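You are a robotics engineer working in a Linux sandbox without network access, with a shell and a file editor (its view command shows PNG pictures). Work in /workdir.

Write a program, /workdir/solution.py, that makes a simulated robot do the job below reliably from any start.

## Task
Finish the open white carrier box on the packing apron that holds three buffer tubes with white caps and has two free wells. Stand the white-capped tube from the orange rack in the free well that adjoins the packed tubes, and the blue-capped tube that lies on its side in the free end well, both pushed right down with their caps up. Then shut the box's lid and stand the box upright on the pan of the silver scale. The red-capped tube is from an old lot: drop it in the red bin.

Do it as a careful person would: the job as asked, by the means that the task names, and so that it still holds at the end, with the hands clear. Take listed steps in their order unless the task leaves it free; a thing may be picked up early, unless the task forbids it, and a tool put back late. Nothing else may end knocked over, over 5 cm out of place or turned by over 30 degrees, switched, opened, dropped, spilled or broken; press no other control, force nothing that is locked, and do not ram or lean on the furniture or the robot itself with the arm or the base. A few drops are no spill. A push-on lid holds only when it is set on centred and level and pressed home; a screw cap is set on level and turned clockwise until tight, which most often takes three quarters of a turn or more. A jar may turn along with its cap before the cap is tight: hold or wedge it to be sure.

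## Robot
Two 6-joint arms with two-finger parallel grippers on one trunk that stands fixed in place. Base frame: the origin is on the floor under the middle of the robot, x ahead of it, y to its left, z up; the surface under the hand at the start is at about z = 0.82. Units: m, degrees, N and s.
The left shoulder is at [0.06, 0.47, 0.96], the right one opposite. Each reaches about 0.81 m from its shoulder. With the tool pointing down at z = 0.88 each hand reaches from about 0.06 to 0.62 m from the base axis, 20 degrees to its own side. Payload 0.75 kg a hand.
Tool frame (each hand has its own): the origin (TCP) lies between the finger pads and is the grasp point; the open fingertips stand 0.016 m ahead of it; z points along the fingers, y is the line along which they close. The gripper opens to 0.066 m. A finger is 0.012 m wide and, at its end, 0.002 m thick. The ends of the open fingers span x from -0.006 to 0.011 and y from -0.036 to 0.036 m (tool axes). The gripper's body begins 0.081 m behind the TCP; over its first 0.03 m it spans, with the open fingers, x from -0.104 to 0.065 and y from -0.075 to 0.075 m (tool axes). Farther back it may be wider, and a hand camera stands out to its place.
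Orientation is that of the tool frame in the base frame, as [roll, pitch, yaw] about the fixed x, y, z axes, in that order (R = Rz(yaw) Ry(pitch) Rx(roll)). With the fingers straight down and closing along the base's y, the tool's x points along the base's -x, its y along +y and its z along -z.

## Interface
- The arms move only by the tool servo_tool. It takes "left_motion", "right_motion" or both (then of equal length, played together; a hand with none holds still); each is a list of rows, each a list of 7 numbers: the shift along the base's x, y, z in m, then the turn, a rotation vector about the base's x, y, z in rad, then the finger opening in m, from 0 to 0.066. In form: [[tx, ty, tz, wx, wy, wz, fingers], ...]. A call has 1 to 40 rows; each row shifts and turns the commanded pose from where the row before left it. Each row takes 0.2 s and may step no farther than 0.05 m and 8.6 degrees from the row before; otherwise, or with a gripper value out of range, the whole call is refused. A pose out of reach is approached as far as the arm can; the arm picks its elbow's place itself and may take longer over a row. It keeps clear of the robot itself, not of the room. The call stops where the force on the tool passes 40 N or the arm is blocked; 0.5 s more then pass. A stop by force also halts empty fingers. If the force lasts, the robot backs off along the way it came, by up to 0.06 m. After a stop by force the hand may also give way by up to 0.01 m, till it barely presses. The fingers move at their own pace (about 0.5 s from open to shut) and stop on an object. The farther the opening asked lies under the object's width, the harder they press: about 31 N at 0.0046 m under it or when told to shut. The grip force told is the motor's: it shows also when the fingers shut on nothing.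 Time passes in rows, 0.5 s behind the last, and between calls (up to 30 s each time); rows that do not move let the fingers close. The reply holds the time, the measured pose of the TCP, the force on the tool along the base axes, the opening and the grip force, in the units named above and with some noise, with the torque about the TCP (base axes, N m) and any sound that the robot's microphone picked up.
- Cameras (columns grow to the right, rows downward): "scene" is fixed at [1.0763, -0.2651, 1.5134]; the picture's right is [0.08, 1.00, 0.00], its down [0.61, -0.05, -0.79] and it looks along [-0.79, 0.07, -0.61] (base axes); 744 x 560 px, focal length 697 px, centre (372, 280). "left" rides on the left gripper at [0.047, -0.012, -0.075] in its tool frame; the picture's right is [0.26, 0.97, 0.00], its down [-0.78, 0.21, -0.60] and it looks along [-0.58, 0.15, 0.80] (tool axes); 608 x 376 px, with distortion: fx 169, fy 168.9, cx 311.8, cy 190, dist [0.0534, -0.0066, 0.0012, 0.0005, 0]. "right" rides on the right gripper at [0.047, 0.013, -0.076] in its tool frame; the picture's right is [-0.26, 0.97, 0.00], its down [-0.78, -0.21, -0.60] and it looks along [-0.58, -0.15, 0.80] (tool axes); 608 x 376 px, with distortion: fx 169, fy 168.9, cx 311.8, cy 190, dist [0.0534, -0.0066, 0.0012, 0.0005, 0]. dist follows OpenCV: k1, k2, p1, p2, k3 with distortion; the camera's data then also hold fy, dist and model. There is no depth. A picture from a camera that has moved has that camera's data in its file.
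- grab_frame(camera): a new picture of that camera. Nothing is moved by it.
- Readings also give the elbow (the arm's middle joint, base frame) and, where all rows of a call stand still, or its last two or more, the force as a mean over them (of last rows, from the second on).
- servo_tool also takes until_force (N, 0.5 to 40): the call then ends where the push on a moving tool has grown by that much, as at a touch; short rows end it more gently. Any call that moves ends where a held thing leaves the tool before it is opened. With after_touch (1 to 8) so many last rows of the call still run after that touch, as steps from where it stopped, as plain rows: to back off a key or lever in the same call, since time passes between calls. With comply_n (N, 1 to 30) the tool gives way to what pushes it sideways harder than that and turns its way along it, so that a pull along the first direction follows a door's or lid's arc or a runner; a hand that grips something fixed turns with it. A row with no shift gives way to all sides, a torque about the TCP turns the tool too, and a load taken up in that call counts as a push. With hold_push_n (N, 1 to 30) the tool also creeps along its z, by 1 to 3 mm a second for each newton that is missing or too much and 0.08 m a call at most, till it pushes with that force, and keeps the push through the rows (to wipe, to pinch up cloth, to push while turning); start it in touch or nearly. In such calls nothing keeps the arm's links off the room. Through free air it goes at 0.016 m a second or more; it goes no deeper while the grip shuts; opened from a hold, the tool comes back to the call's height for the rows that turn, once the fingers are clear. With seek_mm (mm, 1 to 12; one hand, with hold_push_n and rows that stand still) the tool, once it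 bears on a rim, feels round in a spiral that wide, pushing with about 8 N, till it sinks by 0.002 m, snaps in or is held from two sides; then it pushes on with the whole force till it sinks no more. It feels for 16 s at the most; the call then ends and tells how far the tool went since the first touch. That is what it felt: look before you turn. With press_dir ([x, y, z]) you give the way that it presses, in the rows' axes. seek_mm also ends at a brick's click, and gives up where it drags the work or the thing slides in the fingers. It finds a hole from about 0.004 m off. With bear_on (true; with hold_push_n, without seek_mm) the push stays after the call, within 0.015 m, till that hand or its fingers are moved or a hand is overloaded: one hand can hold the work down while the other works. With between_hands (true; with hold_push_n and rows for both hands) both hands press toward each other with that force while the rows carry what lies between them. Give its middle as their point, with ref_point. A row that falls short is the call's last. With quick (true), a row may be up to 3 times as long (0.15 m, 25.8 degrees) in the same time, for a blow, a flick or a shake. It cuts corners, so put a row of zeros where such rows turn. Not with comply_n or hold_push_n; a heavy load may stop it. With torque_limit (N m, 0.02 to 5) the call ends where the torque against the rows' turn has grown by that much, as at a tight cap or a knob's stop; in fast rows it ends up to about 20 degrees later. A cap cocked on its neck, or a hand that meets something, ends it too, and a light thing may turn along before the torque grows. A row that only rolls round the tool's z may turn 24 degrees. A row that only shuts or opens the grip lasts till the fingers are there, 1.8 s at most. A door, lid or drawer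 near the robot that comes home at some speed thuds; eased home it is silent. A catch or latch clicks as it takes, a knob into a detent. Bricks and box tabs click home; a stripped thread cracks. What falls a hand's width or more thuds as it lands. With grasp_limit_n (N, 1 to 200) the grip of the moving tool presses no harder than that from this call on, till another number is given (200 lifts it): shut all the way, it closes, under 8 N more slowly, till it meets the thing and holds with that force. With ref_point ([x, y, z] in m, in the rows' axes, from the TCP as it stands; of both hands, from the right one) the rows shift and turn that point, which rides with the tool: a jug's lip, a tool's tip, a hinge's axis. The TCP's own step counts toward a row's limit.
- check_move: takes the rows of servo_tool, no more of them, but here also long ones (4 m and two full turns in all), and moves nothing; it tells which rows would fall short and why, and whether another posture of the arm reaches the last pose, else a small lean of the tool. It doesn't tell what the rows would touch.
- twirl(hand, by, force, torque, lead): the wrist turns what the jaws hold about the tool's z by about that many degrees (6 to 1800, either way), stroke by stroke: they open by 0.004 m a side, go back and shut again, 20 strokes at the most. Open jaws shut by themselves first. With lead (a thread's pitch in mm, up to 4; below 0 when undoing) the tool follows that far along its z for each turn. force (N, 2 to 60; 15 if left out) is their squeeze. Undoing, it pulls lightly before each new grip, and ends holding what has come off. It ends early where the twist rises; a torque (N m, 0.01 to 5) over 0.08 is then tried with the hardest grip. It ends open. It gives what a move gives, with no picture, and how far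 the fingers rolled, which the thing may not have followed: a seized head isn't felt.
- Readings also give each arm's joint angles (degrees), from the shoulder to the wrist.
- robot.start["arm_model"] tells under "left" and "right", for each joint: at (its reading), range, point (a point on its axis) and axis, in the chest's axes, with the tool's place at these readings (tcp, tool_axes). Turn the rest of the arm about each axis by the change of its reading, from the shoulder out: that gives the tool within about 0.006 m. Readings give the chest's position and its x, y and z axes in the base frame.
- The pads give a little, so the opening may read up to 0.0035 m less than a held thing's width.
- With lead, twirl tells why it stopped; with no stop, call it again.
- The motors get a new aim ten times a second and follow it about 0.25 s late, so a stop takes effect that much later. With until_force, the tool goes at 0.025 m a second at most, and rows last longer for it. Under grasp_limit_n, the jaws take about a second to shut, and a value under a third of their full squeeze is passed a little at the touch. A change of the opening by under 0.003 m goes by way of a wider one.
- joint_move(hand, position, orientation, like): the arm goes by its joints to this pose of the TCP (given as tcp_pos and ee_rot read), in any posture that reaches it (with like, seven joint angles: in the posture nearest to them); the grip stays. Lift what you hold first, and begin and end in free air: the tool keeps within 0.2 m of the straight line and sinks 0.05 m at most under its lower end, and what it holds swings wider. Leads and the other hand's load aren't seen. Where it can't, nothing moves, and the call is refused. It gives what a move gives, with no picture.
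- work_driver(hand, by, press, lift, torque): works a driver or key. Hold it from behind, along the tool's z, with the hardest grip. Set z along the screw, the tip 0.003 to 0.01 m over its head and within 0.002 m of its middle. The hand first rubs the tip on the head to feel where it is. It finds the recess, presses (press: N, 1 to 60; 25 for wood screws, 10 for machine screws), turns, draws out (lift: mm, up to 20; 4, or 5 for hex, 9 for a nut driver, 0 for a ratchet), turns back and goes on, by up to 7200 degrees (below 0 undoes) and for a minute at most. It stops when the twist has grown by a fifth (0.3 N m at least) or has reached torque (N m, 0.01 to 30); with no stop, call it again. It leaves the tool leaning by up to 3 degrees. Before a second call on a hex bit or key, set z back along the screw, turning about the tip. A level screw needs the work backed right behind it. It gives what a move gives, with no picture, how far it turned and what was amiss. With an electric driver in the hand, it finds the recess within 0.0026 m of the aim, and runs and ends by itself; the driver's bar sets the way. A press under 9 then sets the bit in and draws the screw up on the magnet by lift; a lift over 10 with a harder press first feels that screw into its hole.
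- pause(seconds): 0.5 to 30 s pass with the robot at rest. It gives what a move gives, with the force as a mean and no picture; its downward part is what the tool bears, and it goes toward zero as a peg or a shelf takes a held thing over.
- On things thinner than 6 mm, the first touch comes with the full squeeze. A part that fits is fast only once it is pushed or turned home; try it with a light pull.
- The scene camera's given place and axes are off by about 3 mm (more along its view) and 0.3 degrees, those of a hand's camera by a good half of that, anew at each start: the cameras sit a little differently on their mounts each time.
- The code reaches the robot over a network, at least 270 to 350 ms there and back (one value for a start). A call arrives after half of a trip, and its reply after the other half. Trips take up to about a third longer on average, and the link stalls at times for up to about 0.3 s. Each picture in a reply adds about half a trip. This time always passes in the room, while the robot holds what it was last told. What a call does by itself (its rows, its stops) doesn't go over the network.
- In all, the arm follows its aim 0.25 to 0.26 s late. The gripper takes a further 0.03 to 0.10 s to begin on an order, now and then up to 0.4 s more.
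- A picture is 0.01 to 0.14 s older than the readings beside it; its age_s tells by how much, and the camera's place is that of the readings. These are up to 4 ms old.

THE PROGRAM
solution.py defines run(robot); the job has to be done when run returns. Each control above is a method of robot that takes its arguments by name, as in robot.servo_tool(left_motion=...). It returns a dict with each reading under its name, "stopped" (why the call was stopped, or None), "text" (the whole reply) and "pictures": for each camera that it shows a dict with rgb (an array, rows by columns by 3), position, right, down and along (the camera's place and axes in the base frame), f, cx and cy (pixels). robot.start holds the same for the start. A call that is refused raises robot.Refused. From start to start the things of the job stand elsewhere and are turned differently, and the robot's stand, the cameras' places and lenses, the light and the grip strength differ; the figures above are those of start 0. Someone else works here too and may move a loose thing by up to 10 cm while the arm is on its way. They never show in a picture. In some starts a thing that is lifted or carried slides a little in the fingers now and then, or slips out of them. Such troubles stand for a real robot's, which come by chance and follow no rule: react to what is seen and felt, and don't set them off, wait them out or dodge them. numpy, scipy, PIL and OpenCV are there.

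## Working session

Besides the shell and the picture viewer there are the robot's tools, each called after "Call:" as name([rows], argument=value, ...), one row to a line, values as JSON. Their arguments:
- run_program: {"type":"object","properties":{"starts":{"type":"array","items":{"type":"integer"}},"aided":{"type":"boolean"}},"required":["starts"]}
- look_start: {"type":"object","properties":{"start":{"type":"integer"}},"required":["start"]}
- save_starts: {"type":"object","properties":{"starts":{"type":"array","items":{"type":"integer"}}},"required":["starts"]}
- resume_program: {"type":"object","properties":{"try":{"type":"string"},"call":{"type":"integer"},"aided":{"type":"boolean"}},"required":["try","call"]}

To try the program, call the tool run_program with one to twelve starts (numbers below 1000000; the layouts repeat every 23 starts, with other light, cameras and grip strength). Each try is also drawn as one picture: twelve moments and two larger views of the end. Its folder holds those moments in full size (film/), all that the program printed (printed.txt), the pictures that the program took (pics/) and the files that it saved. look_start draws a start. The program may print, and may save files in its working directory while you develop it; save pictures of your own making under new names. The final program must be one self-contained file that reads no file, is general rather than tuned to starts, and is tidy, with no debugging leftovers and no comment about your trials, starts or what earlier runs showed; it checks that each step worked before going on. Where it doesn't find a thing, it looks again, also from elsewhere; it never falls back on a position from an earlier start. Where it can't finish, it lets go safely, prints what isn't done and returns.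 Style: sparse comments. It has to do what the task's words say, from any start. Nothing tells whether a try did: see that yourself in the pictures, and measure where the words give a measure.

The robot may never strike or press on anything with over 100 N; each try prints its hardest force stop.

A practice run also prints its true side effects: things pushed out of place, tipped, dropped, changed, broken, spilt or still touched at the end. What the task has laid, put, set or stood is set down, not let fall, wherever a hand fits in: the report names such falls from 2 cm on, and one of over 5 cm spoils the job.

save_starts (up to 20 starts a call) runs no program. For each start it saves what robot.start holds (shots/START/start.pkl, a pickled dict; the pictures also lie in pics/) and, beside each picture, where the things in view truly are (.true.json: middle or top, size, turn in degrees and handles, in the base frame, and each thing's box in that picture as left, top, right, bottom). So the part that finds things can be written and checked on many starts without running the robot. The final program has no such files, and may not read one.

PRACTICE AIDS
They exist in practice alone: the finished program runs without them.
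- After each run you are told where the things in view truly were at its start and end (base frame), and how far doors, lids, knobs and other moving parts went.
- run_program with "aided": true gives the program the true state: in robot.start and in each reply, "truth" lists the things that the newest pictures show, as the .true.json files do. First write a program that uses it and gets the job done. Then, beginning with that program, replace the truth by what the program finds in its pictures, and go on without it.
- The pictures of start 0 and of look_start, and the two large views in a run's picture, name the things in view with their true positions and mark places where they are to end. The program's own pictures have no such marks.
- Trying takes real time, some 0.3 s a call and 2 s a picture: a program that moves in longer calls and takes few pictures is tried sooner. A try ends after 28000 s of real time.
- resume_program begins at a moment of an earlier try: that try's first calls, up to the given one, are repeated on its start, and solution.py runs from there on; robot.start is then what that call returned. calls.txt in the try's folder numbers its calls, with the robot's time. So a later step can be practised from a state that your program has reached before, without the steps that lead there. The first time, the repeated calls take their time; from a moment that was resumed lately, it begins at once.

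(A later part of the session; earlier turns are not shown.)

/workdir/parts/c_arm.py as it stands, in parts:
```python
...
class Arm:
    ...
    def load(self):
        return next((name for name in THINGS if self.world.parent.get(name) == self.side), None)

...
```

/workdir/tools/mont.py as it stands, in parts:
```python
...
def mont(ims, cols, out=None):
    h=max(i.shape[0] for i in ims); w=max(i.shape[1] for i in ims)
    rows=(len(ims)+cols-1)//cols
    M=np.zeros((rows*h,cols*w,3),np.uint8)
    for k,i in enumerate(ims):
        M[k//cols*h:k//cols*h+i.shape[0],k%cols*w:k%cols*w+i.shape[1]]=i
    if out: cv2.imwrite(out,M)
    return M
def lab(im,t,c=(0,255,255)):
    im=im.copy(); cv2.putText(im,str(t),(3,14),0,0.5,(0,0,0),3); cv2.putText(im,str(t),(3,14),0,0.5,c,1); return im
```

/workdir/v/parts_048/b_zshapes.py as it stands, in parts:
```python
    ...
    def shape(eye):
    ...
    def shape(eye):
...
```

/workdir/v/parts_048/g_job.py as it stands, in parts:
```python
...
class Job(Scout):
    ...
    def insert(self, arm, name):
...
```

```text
truly, at the end (base frame, m): fourth well of the carrier box in dial pocket 3 top [0.37, -0.148, 0.84], turned -80.0 degrees; last well of the carrier box in dial pocket 3 top [0.373, -0.163, 0.84], turned -80.0 degrees; box lid middle [0.366, -0.134, 0.889], turned to -0.0 degrees (shut 0.0, open 115.0); carrier box middle [0.368, -0.134, 0.863], turned -80.0 degrees; check scale pan top [0.368, -0.13, 0.838], turned -90.0 degrees; red-capped old-lot tube middle [0.296, -0.427, 0.83], turned -78.0 degrees; reject bin middle [0.301, -0.421, 0.855], turned 95.0 degrees; print button middle [0.513, -0.515, 0.9], slid to -0.0 (shut 0.0, open 0.004); check button middle [0.546, 0.448, 0.895], slid to -0.0 (shut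 0.0, open 0.004); index button middle [0.546, 0.513, 0.895], slid to -0.0 (shut 0.0, open 0.004); reset button middle [0.546, 0.577, 0.895], slid to -0.0 (shut 0.0, open 0.004); emergency stop button middle [0.55, 0.641, 0.916], slid to 0.0 (shut 0.0, open 0.007); check scale tare button middle [0.292, -0.175, 0.839], slid to -0.0 (shut 0.0, open 0.002); printer lid middle [0.591, -0.485, 0.902], turned to -0.0 degrees (shut 0.0, open 105.0); label printer middle [0.551, -0.485, 0.857], turned -90.0 degrees
truly, parts that move: box lid turns from 0 (shut) to 115 (open) degrees: 120 at the start, 120 to 120 on the way, 120 at the end; shipping carton front flap turns from -90 (shut) to 60 (open) degrees: 6 at the start, 6 to 6 on the way, 6 at the end; box lid turns from 0 (shut) to 115 (open) degrees: 120 at the start, 120 to 120 on the way, 120 at the end; print button slides from 0 (shut) to 4 (open) mm: -0 at the start, -0 to -0 on the way, -0 at the end; check scale tare button slides from 0 (shut) to 2 (open) mm: -0 at the start, -0 to -0 on the way, -0 at the end; check button slides from 0 (shut) to 4 (open) mm: -0 at the start, -0 to -0 on the way, -0 at the end; box lid turns from 0 (shut) to 115 (open) degrees: 120 at the start, -0 to 120.1 on the way, -0 at the end; index button slides from 0 (shut) to 4 (open) mm: -0 at the start, -0 to -0 on the way, -0 at the end

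start 145: the program ran to its end; ended at 450 s after 205 calls; force stops 0; side effects: none; picture: runs/048_start145/film.png
truly, at the start (base frame, m): packed small tube middle [0.636, -0.062, 0.846], turned -90.0 degrees; fourth well of the carrier box in dial pocket 3 top [0.4, 0.115, 0.822], turned -90.0 degrees; loose small tube middle [0.433, -0.023, 0.826], turned 0.0 degrees; last well of the carrier box in dial pocket 3 top [0.4, 0.1, 0.822], turned -90.0 degrees; box lid middle [0.417, 0.13, 0.883], turned to 120.0 degrees (shut 0.0, open 115.0); carrier box middle [0.4, 0.13, 0.845], turned -90.0 degrees; check scale pan top [0.368, -0.13, 0.838], turned -90.0 degrees; red-capped old-lot tube middle [0.53, -0.281, 0.83], turned -101.0 degrees; reject bin middle [0.273, -0.382, 0.855], turned 59.0 degrees; packed small tube middle [0.4, 0.13, 0.845], turned -16.0 degrees; packed small tube middle [0.4, 0.145, 0.845], turned -53.0 degrees; packed small tube middle [0.4, 0.16, 0.845], turned -90.0 degrees; check scale tare button middle [0.292, -0.175, 0.839], slid to -0.0 (shut 0.0, open 0.002); check scale middle [0.35, -0.13, 0.829], turned -90.0 degrees; box lid middle [0.567, 0.05, 0.889], turned to 120.0 degrees (shut 0.0, open 115.0); carrier box middle [0.55, 0.05, 0.851], turned -90.0 degrees
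truly, at the end (base frame, m): fourth well of the carrier box in dial pocket 3 top [0.371, -0.148, 0.84], turned -81.0 degrees; last well of the carrier box in dial pocket 3 top [0.373, -0.162, 0.84], turned -81.0 degrees; box lid middle [0.366, -0.133, 0.889], turned to -0.0 degrees (shut 0.0, open 115.0); carrier box middle [0.369, -0.133, 0.863], turned -81.0 degrees; check scale pan top [0.368, -0.13, 0.838], turned -90.0 degrees; red-capped old-lot tube middle [0.257, -0.378, 0.83], turned -119.0 degrees; reject bin middle [0.273, -0.382, 0.855], turned 59.0 degrees; print button middle [0.513, -0.515, 0.9], slid to -0.0 (shut 0.0, open 0.004); index button middle [0.546, 0.513, 0.895], slid to -0.0 (shut 0.0, open 0.004); check button middle [0.546, 0.448, 0.895], slid to -0.0 (shut 0.0, open 0.004); reset button middle [0.546, 0.577, 0.895], slid to -0.0 (shut 0.0, open 0.004); emergency stop button middle [0.55, 0.641, 0.916], slid to 0.0 (shut 0.0, open 0.007); check scale tare button middle [0.292, -0.175, 0.839], slid to -0.0 (shut 0.0, open 0.002); printer lid middle [0.591, -0.485, 0.902], turned to -0.0 degrees (shut 0.0, open 105.0); label printer middle [0.551, -0.485, 0.857], turned -90.0 degrees
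truly, parts that move: box lid turns from 0 (shut) to 115 (open) degrees: 120 at the start, 114 to 120.2 on the way, 114 at the end; check scale tare button slides from 0 (shut) to 2 (open) mm: -0 at the start, -0 to -0 on the way, -0 at the end; box lid turns from 0 (shut) to 115 (open) degrees: 120 at the start, 120 to 120 on the way, 120 at the end; print button slides from 0 (shut) to 4 (open) mm: -0 at the start, -0 to -0 on the way, -0 at the end; top drawer slides from 0 (shut) to 340 (open) mm: 0 at the start, 0 to 0 on the way, 0 at the end; box lid turns from 0 (shut) to 115 (open) degrees: 120 at the start, -0 to 120.1 on the way, -0 at the end; index button slides from 0 (shut) to 4 (open) mm: -0 at the start, -0 to -0 on the way, -0 at the end; check button slides from 0 (shut) to 4 (open) mm: -0 at the start, -0 to -0 on the way, -0 at the end

start 146: the program ran to its end; ended at 405 s after 175 calls; force stops 0; side effects: none; picture: runs/048_start146/film.png
truly, at the start (base frame, m): packed small tube middle [0.636, -0.112, 0.846], turned -90.0 degrees; fourth well of the carrier box in dial pocket 3 top [0.4, 0.065, 0.822], turned -90.0 degrees; loose small tube middle [0.433, -0.073, 0.826], turned 0.0 degrees; last well of the carrier box in dial pocket 3 top [0.4, 0.05, 0.822], turned -90.0 degrees; box lid middle [0.417, 0.08, 0.883], turned to 120.0 degrees (shut 0.0, open 115.0); carrier box middle [0.4, 0.08, 0.845], turned -90.0 degrees; check scale pan top [0.368, -0.18, 0.838], turned -90.0 degrees; red-capped old-lot tube middle [0.53, -0.331, 0.83], turned -101.0 degrees; reject bin middle [0.283, -0.355, 0.855], turned -67.0 degrees; packed small tube middle [0.4, 0.095, 0.845], turned -53.0 degrees; packed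 small tube middle [0.4, 0.11, 0.845], turned -90.0 degrees; packed small tube middle [0.4, 0.08, 0.845], turned -16.0 degrees; check scale tare button middle [0.292, -0.225, 0.839], slid to -0.0 (shut 0.0, open 0.002); check scale middle [0.35, -0.18, 0.829], turned -90.0 degrees; box lid middle [0.567, 0.0, 0.889], turned to 120.0 degrees (shut 0.0, open 115.0); carrier box middle [0.55, 0.0, 0.851], turned -90.0 degrees
truly, at the end (base frame, m): fourth well of the carrier box in dial pocket 3 top [0.368, -0.165, 0.84], turned 90.0 degrees; last well of the carrier box in dial pocket 3 top [0.368, -0.15, 0.84], turned 90.0 degrees; box lid middle [0.37, -0.18, 0.889], turned to -0.0 degrees (shut 0.0, open 115.0); carrier box middle [0.368, -0.18, 0.863], turned 90.0 degrees; check scale pan top [0.368, -0.18, 0.838], turned -90.0 degrees; red-capped old-lot tube middle [0.267, -0.359, 0.83], turned -63.0 degrees; reject bin middle [0.283, -0.355, 0.855], turned -67.0 degrees; print button middle [0.513, -0.565, 0.9], slid to -0.0 (shut 0.0, open 0.004); check scale tare button middle [0.292, -0.225, 0.839], slid to -0.0 (shut 0.0, open 0.002); reset button middle [0.546, 0.527, 0.895], slid to -0.0 (shut 0.0, open 0.004); check button middle [0.546, 0.398, 0.895], slid to -0.0 (shut 0.0, open 0.004); emergency stop button middle [0.55, 0.591, 0.916], slid to 0.0 (shut 0.0, open 0.007); label printer middle [0.551, -0.535, 0.857], turned -90.0 degrees; printer lid middle [0.591, -0.535, 0.902], turned to -0.0 degrees (shut 0.0, open 105.0); check scale middle [0.35, -0.18, 0.829], turned -90.0 degrees
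truly, parts that move: box lid turns from 0 (shut) to 115 (open) degrees: 120 at the start, 120 to 120 on the way, 120 at the end; check scale tare button slides from 0 (shut) to 2 (open) mm: -0 at the start, -0 to -0 on the way, -0 at the end; box lid turns from 0 (shut) to 115 (open) degrees: 120 at the start, 120 to 120 on the way, 120 at the end; print button slides from 0 (shut) to 4 (open) mm: -0 at the start, -0 to -0 on the way, -0 at the end; index button slides from 0 (shut) to 4 (open) mm: -0 at the start, -0 to -0 on the way, -0 at the end; box lid turns from 0 (shut) to 115 (open) degrees: 120 at the start, -0 to 120.1 on the way, -0 at the end; reset button slides from 0 (shut) to 4 (open) mm: -0 at the start, -0 to -0 on the way, -0 at the end; emergency stop button slides from 0 (shut) to 7 (open) mm: 0 at the start, 0 to 0 on the way, 0 at the end

start 147: the program ran to its end; ended at 398 s after 176 calls; force stops 0; side effects: none; picture: runs/048_start147/film.png
truly, at the start (base frame, m): packed small tube middle [0.636, -0.062, 0.846], turned -90.0 degrees; fourth well of the carrier box in dial pocket 3 top [0.4, 0.115, 0.822], turned -90.0 degrees; loose small tube middle [0.433, -0.023, 0.826], turned 0.0 degrees; last well of the carrier box in dial pocket 3 top [0.4, 0.1, 0.822], turned -90.0 degrees; box lid middle [0.417, 0.13, 0.883], turned to 120.0 degrees (shut 0.0, open 115.0); carrier box middle [0.4, 0.13, 0.845], turned -90.0 degrees; check scale pan top [0.368, -0.13, 0.838], turned -90.0 degrees; red-capped old-lot tube middle [0.53, -0.281, 0.83], turned -101.0 degrees; reject bin middle [0.316, -0.396, 0.855], turned -27.0 degrees; check scale tare button middle [0.292, -0.175, 0.839], slid to -0.0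 (shut 0.0, open 0.002); check scale middle [0.35, -0.13, 0.829], turned -90.0 degrees; packed small tube middle [0.4, 0.13, 0.845], turned -16.0 degrees; packed small tube middle [0.4, 0.145, 0.845], turned -53.0 degrees; packed small tube middle [0.4, 0.16, 0.845], turned -90.0 degrees; box lid middle [0.567, 0.05, 0.889], turned to 120.0 degrees (shut 0.0, open 115.0); steel tray middle [0.535, -0.285, 0.828], turned -95.0 degrees
truly, at the end (base frame, m): fourth well of the carrier box in dial pocket 3 top [0.369, -0.147, 0.84], turned -81.0 degrees; last well of the carrier box in dial pocket 3 top [0.371, -0.162, 0.84], turned -81.0 degrees; box lid middle [0.364, -0.133, 0.889], turned to -0.0 degrees (shut 0.0, open 115.0); carrier box middle [0.366, -0.132, 0.863], turned -81.0 degrees; check scale pan top [0.368, -0.13, 0.838], turned -90.0 degrees; red-capped old-lot tube middle [0.303, -0.389, 0.83], turned -25.0 degrees; reject bin middle [0.316, -0.396, 0.855], turned -27.0 degrees; print button middle [0.513, -0.515, 0.9], slid to -0.0 (shut 0.0, open 0.004); index button middle [0.546, 0.513, 0.895], slid to -0.0 (shut 0.0, open 0.004); check button middle [0.546, 0.448, 0.895], slid to -0.0 (shut 0.0, open 0.004); reset button middle [0.546, 0.577, 0.895], slid to -0.0 (shut 0.0, open 0.004); emergency stop button middle [0.55, 0.641, 0.916], slid to 0.0 (shut 0.0, open 0.007); check scale tare button middle [0.292, -0.175, 0.839], slid to -0.0 (shut 0.0, open 0.002); printer lid middle [0.591, -0.485, 0.902], turned to -0.0 degrees (shut 0.0, open 105.0); label printer middle [0.551, -0.485, 0.857], turned -90.0 degrees
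truly, parts that move: box lid turns from 0 (shut) to 115 (open) degrees: 120 at the start, 120 to 120 on the way, 120 at the end; check scale tare button slides from 0 (shut) to 2 (open) mm: -0 at the start, -0 to -0 on the way, -0 at the end; box lid turns from 0 (shut) to 115 (open) degrees: 120 at the start, 120 to 120 on the way, 120 at the end; check button slides from 0 (shut) to 4 (open) mm: -0 at the start, -0 to -0 on the way, -0 at the end; top drawer slides from 0 (shut) to 340 (open) mm: 0 at the start, 0 to 0 on the way, 0 at the end; box lid turns from 0 (shut) to 115 (open) degrees: 120 at the start, -0 to 120 on the way, -0 at the end; print button slides from 0 (shut) to 4 (open) mm: -0 at the start, -0 to -0 on the way, -0 at the end; index button slides from 0 (shut) to 4 (open) mm: -0 at the start, -0 to -0 on the way, -0 at the end

start 148: the program ran to its end; ended at 421 s after 185 calls; force stops 0; side effects: none; picture: runs/048_start148/film.png
truly, at the start (base frame, m): packed small tube middle [0.636, -0.062, 0.846], turned -90.0 degrees; fourth well of the carrier box in dial pocket 3 top [0.4, 0.115, 0.822], turned -90.0 degrees; loose small tube middle [0.433, -0.023, 0.826], turned 0.0 degrees; last well of the carrier box in dial pocket 3 top [0.4, 0.1, 0.822], turned -90.0 degrees; box lid middle [0.417, 0.13, 0.883], turned to 120.0 degrees (shut 0.0, open 115.0); carrier box middle [0.4, 0.13, 0.845], turned -90.0 degrees; check scale pan top [0.368, -0.13, 0.838], turned -90.0 degrees; red-capped old-lot tube middle [0.53, -0.281, 0.83], turned -101.0 degrees; reject bin middle [0.309, -0.387, 0.855], turned 147.0 degrees; packed small tube middle [0.4, 0.13, 0.845], turned -16.0 degrees; packed small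 tube middle [0.4, 0.145, 0.845], turned -53.0 degrees; packed small tube middle [0.4, 0.16, 0.845], turned -90.0 degrees; check scale tare button middle [0.292, -0.175, 0.839], slid to -0.0 (shut 0.0, open 0.002); check scale middle [0.35, -0.13, 0.829], turned -90.0 degrees; box lid middle [0.567, 0.05, 0.889], turned to 120.0 degrees (shut 0.0, open 115.0); carrier box middle [0.55, 0.05, 0.851], turned -90.0 degrees
truly, at the end (base frame, m): fourth well of the carrier box in dial pocket 3 top [0.371, -0.148, 0.84], turned -80.0 degrees; last well of the carrier box in dial pocket 3 top [0.374, -0.163, 0.84], turned -80.0 degrees; box lid middle [0.367, -0.133, 0.889], turned to -0.0 degrees (shut 0.0, open 115.0); carrier box middle [0.369, -0.133, 0.863], turned -80.0 degrees; check scale pan top [0.368, -0.13, 0.838], turned -90.0 degrees; red-capped old-lot tube middle [0.303, -0.391, 0.83], turned 141.0 degrees; reject bin middle [0.309, -0.387, 0.855], turned 147.0 degrees; print button middle [0.513, -0.515, 0.9], slid to -0.0 (shut 0.0, open 0.004); index button middle [0.546, 0.513, 0.895], slid to -0.0 (shut 0.0, open 0.004); check button middle [0.546, 0.449, 0.895], slid to -0.0 (shut 0.0, open 0.004); reset button middle [0.546, 0.577, 0.895], slid to -0.0 (shut 0.0, open 0.004); emergency stop button middle [0.55, 0.641, 0.916], slid to 0.0 (shut 0.0, open 0.007); check scale tare button middle [0.292, -0.175, 0.839], slid to -0.0 (shut 0.0, open 0.002); label printer middle [0.551, -0.485, 0.857], turned -90.0 degrees; printer lid middle [0.591, -0.485, 0.902], turned to -0.0 degrees (shut 0.0, open 105.0)
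truly, parts that move: box lid turns from 0 (shut) to 115 (open) degrees: 120 at the start, 112.8 to 120.1 on the way, 112.8 at the end; check scale tare button slides from 0 (shut) to 2 (open) mm: -0 at the start, -0 to -0 on the way, -0 at the end; box lid turns from 0 (shut) to 115 (open) degrees: 120 at the start, 120 to 120 on the way, 120 at the end; top drawer slides from 0 (shut) to 340 (open) mm: 0 at the start, 0 to 0 on the way, 0 at the end; box lid turns from 0 (shut) to 115 (open) degrees: 120 at the start, -0 to 120.1 on the way, -0 at the end; index button slides from 0 (shut) to 4 (open) mm: -0 at the start, -0 to -0 on the way, -0 at the end; check button slides from 0 (shut) to 4 (open) mm: -0 at the start, -0 to -0 on the way, -0 at the end; reset button slides from 0 (shut) to 4 (open) mm: -0 at the start, -0 to -0 on the way, -0 at the end

start 149: the program ran to its end; ended at 418 s after 187 calls; force stops 0; side effects: none; picture: runs/048_start149/film.png
truly, at the start (base frame, m): packed small tube middle [0.636, -0.062, 0.846], turned -90.0 degrees; fourth well of the carrier box in dial pocket 3 top [0.4, 0.115, 0.822], turned -90.0 degrees; loose small tube middle [0.433, -0.023, 0.826], turned 0.0 degrees; last well of the carrier box in dial pocket 3 top [0.4, 0.1, 0.822], turned -90.0 degrees; box lid middle [0.417, 0.13, 0.883], turned to 120.0 degrees (shut 0.0, open 115.0); carrier box middle [0.4, 0.13, 0.845], turned -90.0 degrees; check scale pan top [0.368, -0.13, 0.838], turned -90.0 degrees; red-capped old-lot tube middle [0.53, -0.281, 0.83], turned -101.0 degrees; reject bin middle [0.363, -0.379, 0.855], turned -75.0 degrees; check scale tare button middle [0.292, -0.175, 0.839], slid to -0.0 (shut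 0.0, open 0.002); packed small tube middle [0.4, 0.13, 0.845], turned -16.0 degrees; packed small tube middle [0.4, 0.145, 0.845], turned -53.0 degrees; packed small tube middle [0.4, 0.16, 0.845], turned -90.0 degrees; check scale middle [0.35, -0.13, 0.829], turned -90.0 degrees; box lid middle [0.567, 0.05, 0.889], turned to 120.0 degrees (shut 0.0, open 115.0); carrier box middle [0.55, 0.05, 0.851], turned -90.0 degrees
truly, at the end (base frame, m): fourth well of the carrier box in dial pocket 3 top [0.369, -0.148, 0.84], turned -81.0 degrees; last well of the carrier box in dial pocket 3 top [0.371, -0.163, 0.84], turned -81.0 degrees; box lid middle [0.365, -0.133, 0.889], turned to -0.0 degrees (shut 0.0, open 115.0); carrier box middle [0.367, -0.133, 0.863], turned -81.0 degrees; check scale pan top [0.368, -0.13, 0.838], turned -90.0 degrees; red-capped old-lot tube middle [0.323, -0.363, 0.83], turned 123.0 degrees; reject bin middle [0.363, -0.379, 0.855], turned -75.0 degrees; print button middle [0.513, -0.515, 0.9], slid to -0.0 (shut 0.0, open 0.004); check button middle [0.546, 0.448, 0.895], slid to -0.0 (shut 0.0, open 0.004); index button middle [0.546, 0.513, 0.895], slid to -0.0 (shut 0.0, open 0.004); reset button middle [0.546, 0.577, 0.895], slid to -0.0 (shut 0.0, open 0.004); emergency stop button middle [0.55, 0.641, 0.916], slid to 0.0 (shut 0.0, open 0.007); check scale tare button middle [0.292, -0.175, 0.839], slid to -0.0 (shut 0.0, open 0.002); printer lid middle [0.591, -0.485, 0.902], turned to -0.0 degrees (shut 0.0, open 105.0); label printer middle [0.551, -0.485, 0.857], turned -90.0 degrees
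truly, parts that move: box lid turns from 0 (shut) to 115 (open) degrees: 120 at the start, 120 to 120 on the way, 120 at the end; check scale tare button slides from 0 (shut) to 2 (open) mm: -0 at the start, -0 to -0 on the way, -0 at the end; box lid turns from 0 (shut) to 115 (open) degrees: 120 at the start, 120 to 120 on the way, 120 at the end; print button slides from 0 (shut) to 4 (open) mm: -0 at the start, -0 to -0 on the way, -0 at the end; check button slides from 0 (shut) to 4 (open) mm: -0 at the start, -0 to -0 on the way, -0 at the end; top drawer slides from 0 (shut) to 340 (open) mm: 0 at the start, 0 to 0 on the way, 0 at the end; box lid turns from 0 (shut) to 115 (open) degrees: 120 at the start, -0 to 120.1 on the way, -0 at the end; index button slides from 0 (shut) to 4 (open) mm: -0 at the start, -0 to -0 on the way, -0 at the end

start 150: the program ran to its end; ended at 407 s after 180 calls; force stops 0; side effects: none; picture: runs/048_start150/film.png
truly, at the start (base frame, m): packed small tube middle [0.636, -0.062, 0.846], turned -90.0 degrees; fourth well of the carrier box in dial pocket 3 top [0.4, 0.115, 0.822], turned -90.0 degrees; loose small tube middle [0.433, -0.023, 0.826], turned 0.0 degrees; last well of the carrier box in dial pocket 3 top [0.4, 0.1, 0.822], turned -90.0 degrees; box lid middle [0.417, 0.13, 0.883], turned to 120.0 degrees (shut 0.0, open 115.0); carrier box middle [0.4, 0.13, 0.845], turned -90.0 degrees; check scale pan top [0.368, -0.13, 0.838], turned -90.0 degrees; red-capped old-lot tube middle [0.53, -0.281, 0.83], turned -101.0 degrees; reject bin middle [0.33, -0.304, 0.855], turned 10.0 degrees; packed small tube middle [0.4, 0.13, 0.845], turned -16.0 degrees; packed small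 tube middle [0.4, 0.145, 0.845], turned -53.0 degrees; packed small tube middle [0.4, 0.16, 0.845], turned -90.0 degrees; check scale tare button middle [0.292, -0.175, 0.839], slid to -0.0 (shut 0.0, open 0.002); check scale middle [0.35, -0.13, 0.829], turned -90.0 degrees; box lid middle [0.567, 0.05, 0.889], turned to 120.0 degrees (shut 0.0, open 115.0); carrier box middle [0.55, 0.05, 0.851], turned -90.0 degrees
truly, at the end (base frame, m): fourth well of the carrier box in dial pocket 3 top [0.372, -0.148, 0.84], turned -81.0 degrees; last well of the carrier box in dial pocket 3 top [0.374, -0.162, 0.84], turned -81.0 degrees; box lid middle [0.367, -0.133, 0.889], turned to -0.0 degrees (shut 0.0, open 115.0); carrier box middle [0.369, -0.133, 0.863], turned -81.0 degrees; check scale pan top [0.368, -0.13, 0.838], turned -90.0 degrees; red-capped old-lot tube middle [0.327, -0.29, 0.83], turned -168.0 degrees; reject bin middle [0.33, -0.304, 0.855], turned 10.0 degrees; print button middle [0.513, -0.515, 0.9], slid to -0.0 (shut 0.0, open 0.004); check scale tare button middle [0.292, -0.175, 0.839], slid to -0.0 (shut 0.0, open 0.002); printer lid middle [0.591, -0.485, 0.902], turned to -0.0 degrees (shut 0.0, open 105.0); label printer middle [0.551, -0.485, 0.857], turned -90.0 degrees
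truly, parts that move: box lid turns from 0 (shut) to 115 (open) degrees: 120 at the start, 120 to 120 on the way, 120 at the end; check scale tare button slides from 0 (shut) to 2 (open) mm: -0 at the start, -0 to -0 on the way, -0 at the end; box lid turns from 0 (shut) to 115 (open) degrees: 120 at the start, 120 to 120 on the way, 120 at the end; print button slides from 0 (shut) to 4 (open) mm: -0 at the start, -0 to -0 on the way, -0 at the end; top drawer slides from 0 (shut) to 340 (open) mm: 0 at the start, 0 to 0 on the way, 0 at the end; box lid turns from 0 (shut) to 115 (open) degrees: 120 at the start, -0 to 120.1 on the way, -0 at the end; check button slides from 0 (shut) to 4 (open) mm: -0 at the start, -0 to -0 on the way, -0 at the end; emergency stop button slides from 0 (shut) to 7 (open) mm: 0 at the start, 0 to 0 on the way, 0 at the end

start 151: the program ran to its end; ended at 433 s after 182 calls; force stops 0; side effects: none; picture: runs/048_start151/film.png
truly, at the start (base frame, m): packed small tube middle [0.636, -0.112, 0.846], turned -90.0 degrees; fourth well of the carrier box in dial pocket 3 top [0.4, 0.065, 0.822], turned -90.0 degrees; loose small tube middle [0.433, -0.073, 0.826], turned 0.0 degrees; last well of the carrier box in dial pocket 3 top [0.4, 0.05, 0.822], turned -90.0 degrees; box lid middle [0.417, 0.08, 0.883], turned to 120.0 degrees (shut 0.0, open 115.0); carrier box middle [0.4, 0.08, 0.845], turned -90.0 degrees; check scale pan top [0.368, -0.18, 0.838], turned -90.0 degrees; red-capped old-lot tube middle [0.53, -0.331, 0.83], turned -101.0 degrees; reject bin middle [0.299, -0.353, 0.855], turned -76.0 degrees; check scale tare button middle [0.292, -0.225, 0.839], slid to -0.0 (shut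 0.0, open 0.002); check scale middle [0.35, -0.18, 0.829], turned -90.0 degrees; packed small tube middle [0.4, 0.08, 0.845], turned -16.0 degrees; packed small tube middle [0.4, 0.095, 0.845], turned -53.0 degrees; packed small tube middle [0.4, 0.11, 0.845], turned -90.0 degrees; box lid middle [0.567, 0.0, 0.889], turned to 120.0 degrees (shut 0.0, open 115.0); carrier box middle [0.55, 0.0, 0.851], turned -90.0 degrees
truly, at the end (base frame, m): fourth well of the carrier box in dial pocket 3 top [0.368, -0.165, 0.84], turned 90.0 degrees; last well of the carrier box in dial pocket 3 top [0.367, -0.15, 0.84], turned 90.0 degrees; box lid middle [0.37, -0.18, 0.889], turned to -0.0 degrees (shut 0.0, open 115.0); carrier box middle [0.368, -0.18, 0.863], turned 90.0 degrees; check scale pan top [0.368, -0.18, 0.838], turned -90.0 degrees; red-capped old-lot tube middle [0.283, -0.36, 0.83], turned 96.0 degrees; reject bin middle [0.299, -0.353, 0.855], turned -76.0 degrees; print button middle [0.513, -0.565, 0.9], slid to -0.0 (shut 0.0, open 0.004); check scale tare button middle [0.292, -0.225, 0.839], slid to -0.0 (shut 0.0, open 0.002); emergency stop button middle [0.55, 0.591, 0.916], slid to 0.0 (shut 0.0, open 0.007); label printer middle [0.551, -0.535, 0.857], turned -90.0 degrees; printer lid middle [0.591, -0.535, 0.902], turned to -0.0 degrees (shut 0.0, open 105.0); check scale middle [0.35, -0.18, 0.829], turned -90.0 degrees; steel tray middle [0.534, -0.34, 0.828], turned -95.0 degrees
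truly, parts that move: box lid turns from 0 (shut) to 115 (open) degrees: 120 at the start, 120 to 120 on the way, 120 at the end; check scale tare button slides from 0 (shut) to 2 (open) mm: -0 at the start, -0 to -0 on the way, -0 at the end; box lid turns from 0 (shut) to 115 (open) degrees: 120 at the start, 120 to 120 on the way, 120 at the end; box lid turns from 0 (shut) to 115 (open) degrees: 120 at the start, -0 to 120.1 on the way, -0 at the end; print button slides from 0 (shut) to 4 (open) mm: -0 at the start, -0 to -0 on the way, -0 at the end; reset button slides from 0 (shut) to 4 (open) mm: -0 at the start, -0 to -0 on the way, -0 at the end; emergency stop button slides from 0 (shut) to 7 (open) mm: 0 at the start, 0 to 0 on the way, 0 at the end; printer lid turns from 0 (shut) to 105 (open) degrees: -0 at the start, -0 to -0 on the way, -0 at the end

start 152: the program ran to its end; ended at 421 s after 182 calls; force stops 0; side effects: none; picture: runs/048_start152/film.png
truly, at the start (base frame, m): packed small tube middle [0.636, -0.162, 0.846], turned -90.0 degrees; fourth well of the carrier box in dial pocket 3 top [0.4, 0.015, 0.822], turned -90.0 degrees; loose small tube middle [0.433, -0.123, 0.826], turned 0.0 degrees; last well of the carrier box in dial pocket 3 top [0.4, 0.0, 0.822], turned -90.0 degrees; box lid middle [0.417, 0.03, 0.883], turned to 120.0 degrees (shut 0.0, open 115.0); carrier box middle [0.4, 0.03, 0.845], turned -90.0 degrees; check scale pan top [0.368, -0.23, 0.838], turned -90.0 degrees; red-capped old-lot tube middle [0.53, -0.381, 0.83], turned -101.0 degrees; reject bin middle [0.288, -0.538, 0.855], turned 138.0 degrees; packed small tube middle [0.4, 0.03, 0.845], turned -16.0 degrees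; packed small tube middle [0.4, 0.045, 0.845], turned -53.0 degrees; packed small tube middle [0.4, 0.06, 0.845], turned -90.0 degrees; check scale tare button middle [0.292, -0.275, 0.839], slid to -0.0 (shut 0.0, open 0.002); check scale middle [0.35, -0.23, 0.829], turned -90.0 degrees; box lid middle [0.567, -0.05, 0.889], turned to 120.0 degrees (shut 0.0, open 115.0); carrier box middle [0.55, -0.05, 0.851], turned -90.0 degrees
truly, at the end (base frame, m): fourth well of the carrier box in dial pocket 3 top [0.369, -0.211, 0.84], turned 89.0 degrees; last well of the carrier box in dial pocket 3 top [0.369, -0.196, 0.84], turned 89.0 degrees; box lid middle [0.371, -0.226, 0.889], turned to -0.0 degrees (shut 0.0, open 115.0); carrier box middle [0.369, -0.226, 0.863], turned 89.0 degrees; check scale pan top [0.368, -0.23, 0.838], turned -90.0 degrees; red-capped old-lot tube middle [0.253, -0.531, 0.83], turned 145.0 degrees; reject bin middle [0.288, -0.538, 0.855], turned 138.0 degrees; check scale tare button middle [0.292, -0.275, 0.839], slid to -0.0 (shut 0.0, open 0.002); print button middle [0.513, -0.615, 0.9], slid to -0.0 (shut 0.0, open 0.004); emergency stop button middle [0.55, 0.541, 0.916], slid to 0.0 (shut 0.0, open 0.007); index button middle [0.546, 0.413, 0.895], slid to -0.0 (shut 0.0, open 0.004); check scale middle [0.35, -0.23, 0.829], turned -90.0 degrees; check button middle [0.546, 0.349, 0.895], slid to -0.0 (shut 0.0, open 0.004); printer lid middle [0.591, -0.585, 0.902], turned to -0.0 degrees (shut 0.0, open 105.0); label printer middle [0.551, -0.585, 0.857], turned -90.0 degrees; steel tray middle [0.54, -0.393, 0.828], turned -95.0 degrees
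truly, parts that move: box lid turns from 0 (shut) to 115 (open) degrees: 120 at the start, 120 to 120 on the way, 120 at the end; check scale tare button slides from 0 (shut) to 2 (open) mm: -0 at the start, -0 to -0 on the way, -0 at the end; box lid turns from 0 (shut) to 115 (open) degrees: 120 at the start, 120 to 120 on the way, 120 at the end; box lid turns from 0 (shut) to 115 (open) degrees: 120 at the start, -0 to 120 on the way, -0 at the end; emergency stop button slides from 0 (shut) to 7 (open) mm: 0 at the start, 0 to 0 on the way, 0 at the end; print button slides from 0 (shut) to 4 (open) mm: -0 at the start, -0 to -0 on the way, -0 at the end; index button slides from 0 (shut) to 4 (open) mm: -0 at the start, -0 to -0 on the way, -0 at the end; check button slides from 0 (shut) to 4 (open) mm: -0 at the start, -0 to -0 on the way, -0 at the end
```

View /workdir/runs/048_start148/film.png

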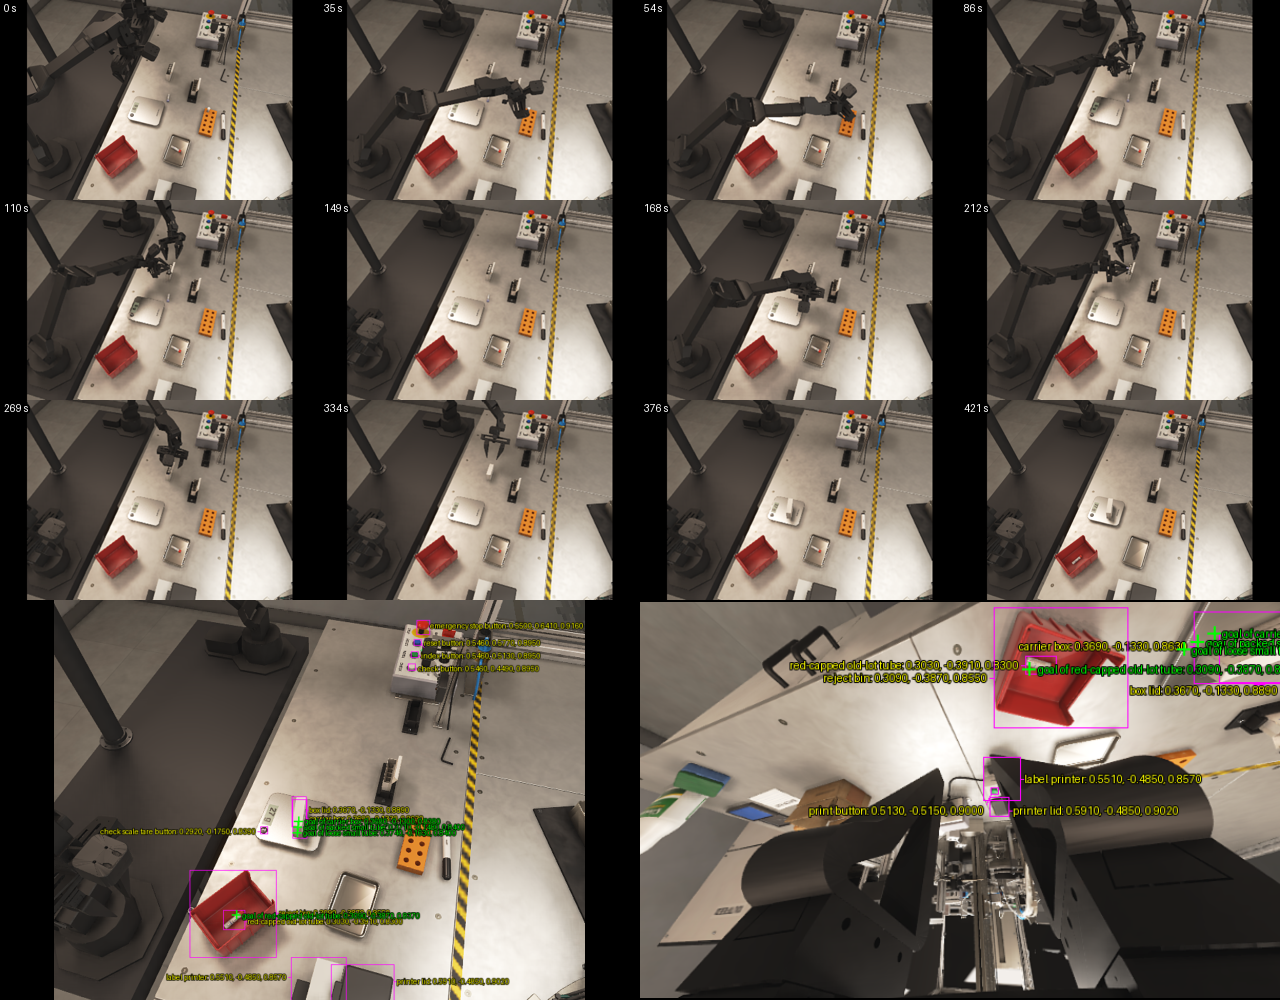

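```bash
cd /workdir && ls runs/048_start148 runs/048_start148/pics | tr '\n' ' '; echo; ls runs/048_start145/pics | tr '\n' ' '; cat runs/048*/printed.txt | head; cat tools/mont.py; grep -l "120 at the start, 11[0-9]" runs/*/* 2>/dev/null | head
```

```text
runs/048_start148: calls.txt film film.png pics printed.txt solution.py  runs/048_start148/pics: 000_left.json 000_left.png 000_right.json 000_right.png 000_scene.json 000_scene.png 004_left.json 004_left.png 007_left.json 007_left.png 012_right.json 012_right.png 014_right.json 014_right.png 017_right.json 017_right.png 020_right.json 020_right.png 025_right.json 025_right.png 028_right.json 028_right.png 030_right.json 030_right.png 033_left.json 033_left.png 035_left.json 035_left.png 036_right.json 036_right.png 039_left.json 039_left.png 040_right.json 040_right.png 042_left.json 042_left.png 043_right.json 043_right.png 047_left.json 047_left.png 049_right.json 049_right.png 055_left.json 055_left.png 056_right.json 056_right.png 063_left.json 063_left.png 064_right.json 064_right.png 069_left.json 069_left.png 070_right.json 070_right.png 079_left.json 079_left.png 082_scene.json 082_scene.png 085_right.json 085_right.png 087_right.json 087_right.png 090_right.json 090_right.png 092_right.json 092_right.png 099_right.json 099_right.png 102_right.json 102_right.png 104_right.json 104_right.png 107_left.json 107_left.png 109_left.json 109_left.png 110_right.json 110_right.png 112_left.json 112_left.png 113_right.json 113_right.png 116_left.json 116_left.png 117_right.json 117_right.png 124_left.json 124_left.png 125_right.json 125_right.png 127_left.json 127_left.png 128_right.json 128_right.png 133_left.json 133_left.png 134_right.json 134_right.png 142_left.json 142_left.png 144_left.json 144_left.png 147_left.json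 147_left.png 149_left.json 149_left.png 167_left.json 167_left.png 169_left.json 169_left.png 176_left.json 176_left.png 178_left.json 178_left.png 181_left.json 181_left.png 190_left.json 190_left.png 191_scene.json 191_scene.png 196_left.json 196_left.png 199_scene.json 199_scene.png 201_right.json 201_right.png 203_right.json 203_right.png 205_right.json 205_right.png 207_right.json 207_right.png 213_right.json 213_right.png 215_right.json 215_right.png 216_scene.json 216_scene.png 220_right.json 220_right.png 
000_left.json 000_left.png 000_right.json 000_right.png 000_scene.json 000_scene.png 004_left.json 004_left.png 007_left.json 007_left.png 012_right.json 012_right.png 014_right.json 014_right.png 017_right.json 017_right.png 020_right.json 020_right.png 025_right.json 025_right.png 028_right.json 028_right.png 030_right.json 030_right.png 033_left.json 033_left.png 035_left.json 035_left.png 036_right.json 036_right.png 039_left.json 039_left.png 040_right.json 040_right.png 042_left.json 042_left.png 043_right.json 043_right.png 051_left.json 051_left.png 052_right.json 052_right.png 059_left.json 059_left.png 060_right.json 060_right.png 066_left.json 066_left.png 067_right.json 067_right.png 072_left.json 072_left.png 073_right.json 073_right.png 082_left.json 082_left.png 085_scene.json 085_scene.png 088_right.json 088_right.png 090_right.json 090_right.png 093_right.json 093_right.png 095_right.json 095_right.png 101_right.json 101_right.png 103_right.json 103_right.png 106_right.json 106_right.png 108_left.json 108_left.png 111_left.json 111_left.png 112_right.json 112_right.png 114_left.json 114_left.png 115_right.json 115_right.png 117_left.json 117_left.png 118_right.json 118_right.png 122_left.json 122_left.png 123_right.json 123_right.png 127_left.json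 127_left.png 128_right.json 128_right.png 132_left.json 132_left.png 133_right.json 133_right.png 135_left.json 135_left.png 136_right.json 136_right.png 139_left.json 139_left.png 140_right.json 140_right.png 146_left.json 146_left.png 147_right.json 147_right.png 151_left.json 151_left.png 152_right.json 152_right.png 161_left.json 161_left.png 163_left.json 163_left.png 165_left.json 165_left.png 167_left.json 167_left.png 186_left.json 186_left.png 189_left.json 189_left.png 195_left.json 195_left.png 198_left.json 198_left.png 200_left.json 200_left.png 211_left.json 211_left.png 212_scene.json 212_scene.png 217_left.json 217_left.png 220_scene.json 220_scene.png 222_right.json 222_right.png 224_right.json 224_right.png 226_right.json 226_right.png 228_right.json 228_right.png 234_right.json 234_right.png 236_right.json 236_right.png 237_scene.json 237_scene.png 241_right.json 241_right.png import sys, cv2, numpy as np
def mont(ims, cols, out=None):
    h=max(i.shape[0] for i in ims); w=max(i.shape[1] for i in ims)
    rows=(len(ims)+cols-1)//cols
    M=np.zeros((rows*h,cols*w,3),np.uint8)
    for k,i in enumerate(ims):
        M[k//cols*h:k//cols*h+i.shape[0],k%cols*w:k%cols*w+i.shape[1]]=i
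    if out: cv2.imwrite(out,M)
    return M
def lab(im,t,c=(0,255,255)):
    im=im.copy(); cv2.putText(im,str(t),(3,14),0,0.5,(0,0,0),3); cv2.putText(im,str(t),(3,14),0,0.5,c,1); return im
```

```bash
cd /workdir && ls runs/048_start148/film; cat > /tmp/t.py <<'EOF'
import sys,json,glob; sys.path.insert(0,'/workdir/tools')
from mont import *
for s in (142,144,145,147,148,149,150):
    d=f'runs/048_start{s}/pics/'
    fs=sorted(glob.glob(d+'0[0-3]*_right.json'))[1:7]
    print(s,' | '.join('%s %s %s'%(f[-14:-11],np.round(json.load(open(f))['position'],3),np.round(json.load(open(f))['along'],2)) for f in fs[2:5]))
ims=[]
for s in (148,145):
    for f in sorted(glob.glob(f'runs/048_start{s}/film/*'))[1:3]:
        im=cv2.imread(f); h,w=im.shape[:2]; ims.append(lab(cv2.resize(im[int(.25*h):int(.75*h),int(.4*w):int(.85*w)],(600,500)),f[-30:]))
mont(ims,2,'v/spare_a.png')
EOF
python /tmp/t.py; sed -n 1,30p runs/048_start148/calls.txt | tr '\n' ';'; grep -n "HAND_BODY\|HAND_PARTS" -A6 parts/b_zshapes.py | head -50
```

```text
00_0s.png
01_35s.png
02_54s.png
03_86s.png
04_110s.png
05_149s.png
06_168s.png
07_212s.png
08_269s.png
09_334s.png
10_376s.png
11_421s.png
142 020 [ 0.561 -0.136  0.906] [0.77 0.64 0.04] | 022 [ 0.564 -0.134  0.89 ] [0.78 0.63 0.03] | 028 [ 0.565 -0.131  0.906] [0.78 0.63 0.02]
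144 020 [ 0.562 -0.134  0.898] [ 0.73  0.69 -0.01] | 023 [ 0.568 -0.128  0.885] [0.72 0.69 0.  ] | 029 [ 0.568 -0.127  0.898] [ 0.73  0.69 -0.03]
145 017 [ 0.561 -0.134  0.9  ] [0.76 0.65 0.  ] | 020 [ 0.565 -0.132  0.886] [0.76 0.65 0.01] | 025 [ 0.567 -0.127  0.903] [ 0.76  0.65 -0.01]
147 020 [ 0.561 -0.131  0.901] [ 0.73  0.68 -0.01] | 023 [ 0.566 -0.128  0.884] [ 0.73  0.68 -0.02] | 028 [ 0.567 -0.122  0.898] [ 0.73  0.68 -0.03]
148 017 [ 0.564 -0.141  0.909] [0.79 0.62 0.03] | 020 [ 0.57  -0.134  0.892] [0.79 0.62 0.03] | 025 [ 0.572 -0.13   0.907] [0.78 0.63 0.02]
149 020 [ 0.56  -0.128  0.896] [ 0.69  0.72 -0.04] | 022 [ 0.565 -0.122  0.88 ] [ 0.69  0.72 -0.04] | 029 [ 0.567 -0.12   0.895] [ 0.7   0.71 -0.06]
150 020 [ 0.563 -0.139  0.904] [0.78 0.62 0.01] | 023 [ 0.568 -0.136  0.89 ] [0.78 0.62 0.01] | 032 [ 0.57  -0.131  0.908] [0.78 0.62 0.01]
1 10.9 s servo_tool;2 13.6 s servo_tool;3 14.0 s grab_frame;4 19.8 s servo_tool;5 20.2 s grab_frame;6 28.6 s servo_tool;7 35.4 s servo_tool;8 35.7 s grab_frame;9 40.2 s servo_tool;10 40.7 s grab_frame;11 43.5 s servo_tool;12 43.9 s grab_frame;13 46.4 s servo_tool;14 46.8 s grab_frame;15 49.2 s servo_tool;16 50.9 s servo_tool;17 53.8 s servo_tool;18 54.2 s grab_frame;19 62.5 s servo_tool;20 62.9 s grab_frame;21 65.8 s servo_tool;22 66.2 s grab_frame;23 73.0 s servo_tool;24 73.5 s grab_frame;25 76.0 s servo_tool;26 76.3 s grab_frame;27 76.9 s grab_frame;28 80.9 s servo_tool;29 81.2 s grab_frame;30 81.9 s grab_frame;202:HAND_PARTS = [block_points(np.array(low) * MM, np.array(high) * MM) for low, high in (
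203-    ((-22, -75, -125), (30, 75, -81)), ((35, -24, -100), (65, 24, -75)),
204-    ((-104, -23, -125), (-25, 23, -81)), ((-35, -35, -235), (35, 35, -130)))]
205:HAND_BODY = np.vstack(HAND_PARTS)
```

View /workdir/v/spare_a.png

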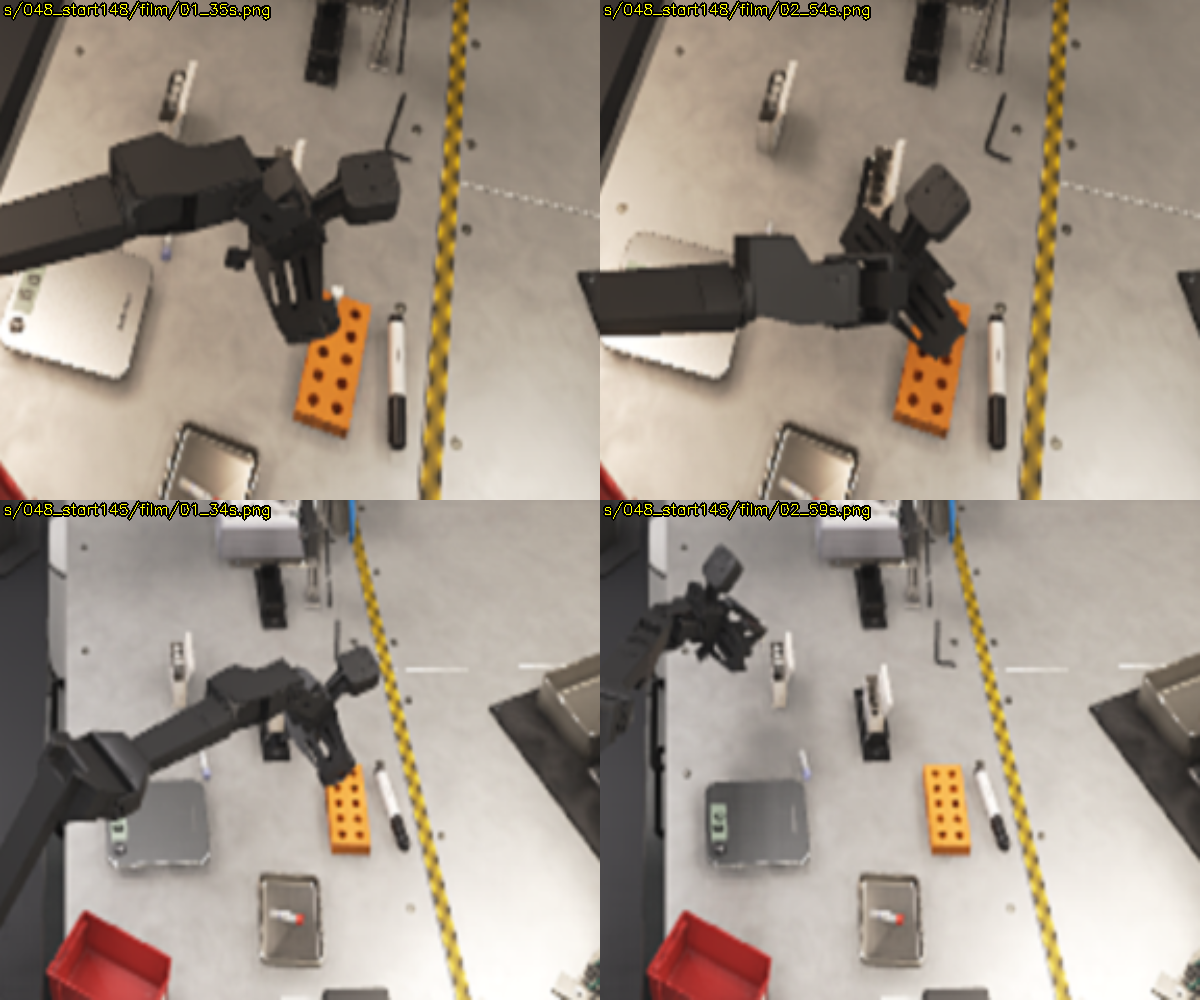

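Call:
save_starts(starts=[145,148,142,144,147,149,150,151,152,146,155])

```text
shots/145: start.pkl, pics/000_scene.true.json, pics/000_right.true.json, pics/000_left.true.json
shots/148: start.pkl, pics/000_scene.true.json, pics/000_right.true.json, pics/000_left.true.json
shots/142: start.pkl, pics/000_scene.true.json, pics/000_right.true.json, pics/000_left.true.json
shots/144: start.pkl, pics/000_scene.true.json, pics/000_right.true.json, pics/000_left.true.json
shots/147: start.pkl, pics/000_scene.true.json, pics/000_right.true.json, pics/000_left.true.json
shots/149: start.pkl, pics/000_scene.true.json, pics/000_right.true.json, pics/000_left.true.json
shots/150: start.pkl, pics/000_scene.true.json, pics/000_right.true.json, pics/000_left.true.json
shots/151: start.pkl, pics/000_scene.true.json, pics/000_right.true.json, pics/000_left.true.json
shots/152: start.pkl, pics/000_scene.true.json, pics/000_right.true.json, pics/000_left.true.json
shots/146: start.pkl, pics/000_scene.true.json, pics/000_right.true.json, pics/000_left.true.json
shots/155: start.pkl, pics/000_scene.true.json, pics/000_right.true.json, pics/000_left.true.json
```

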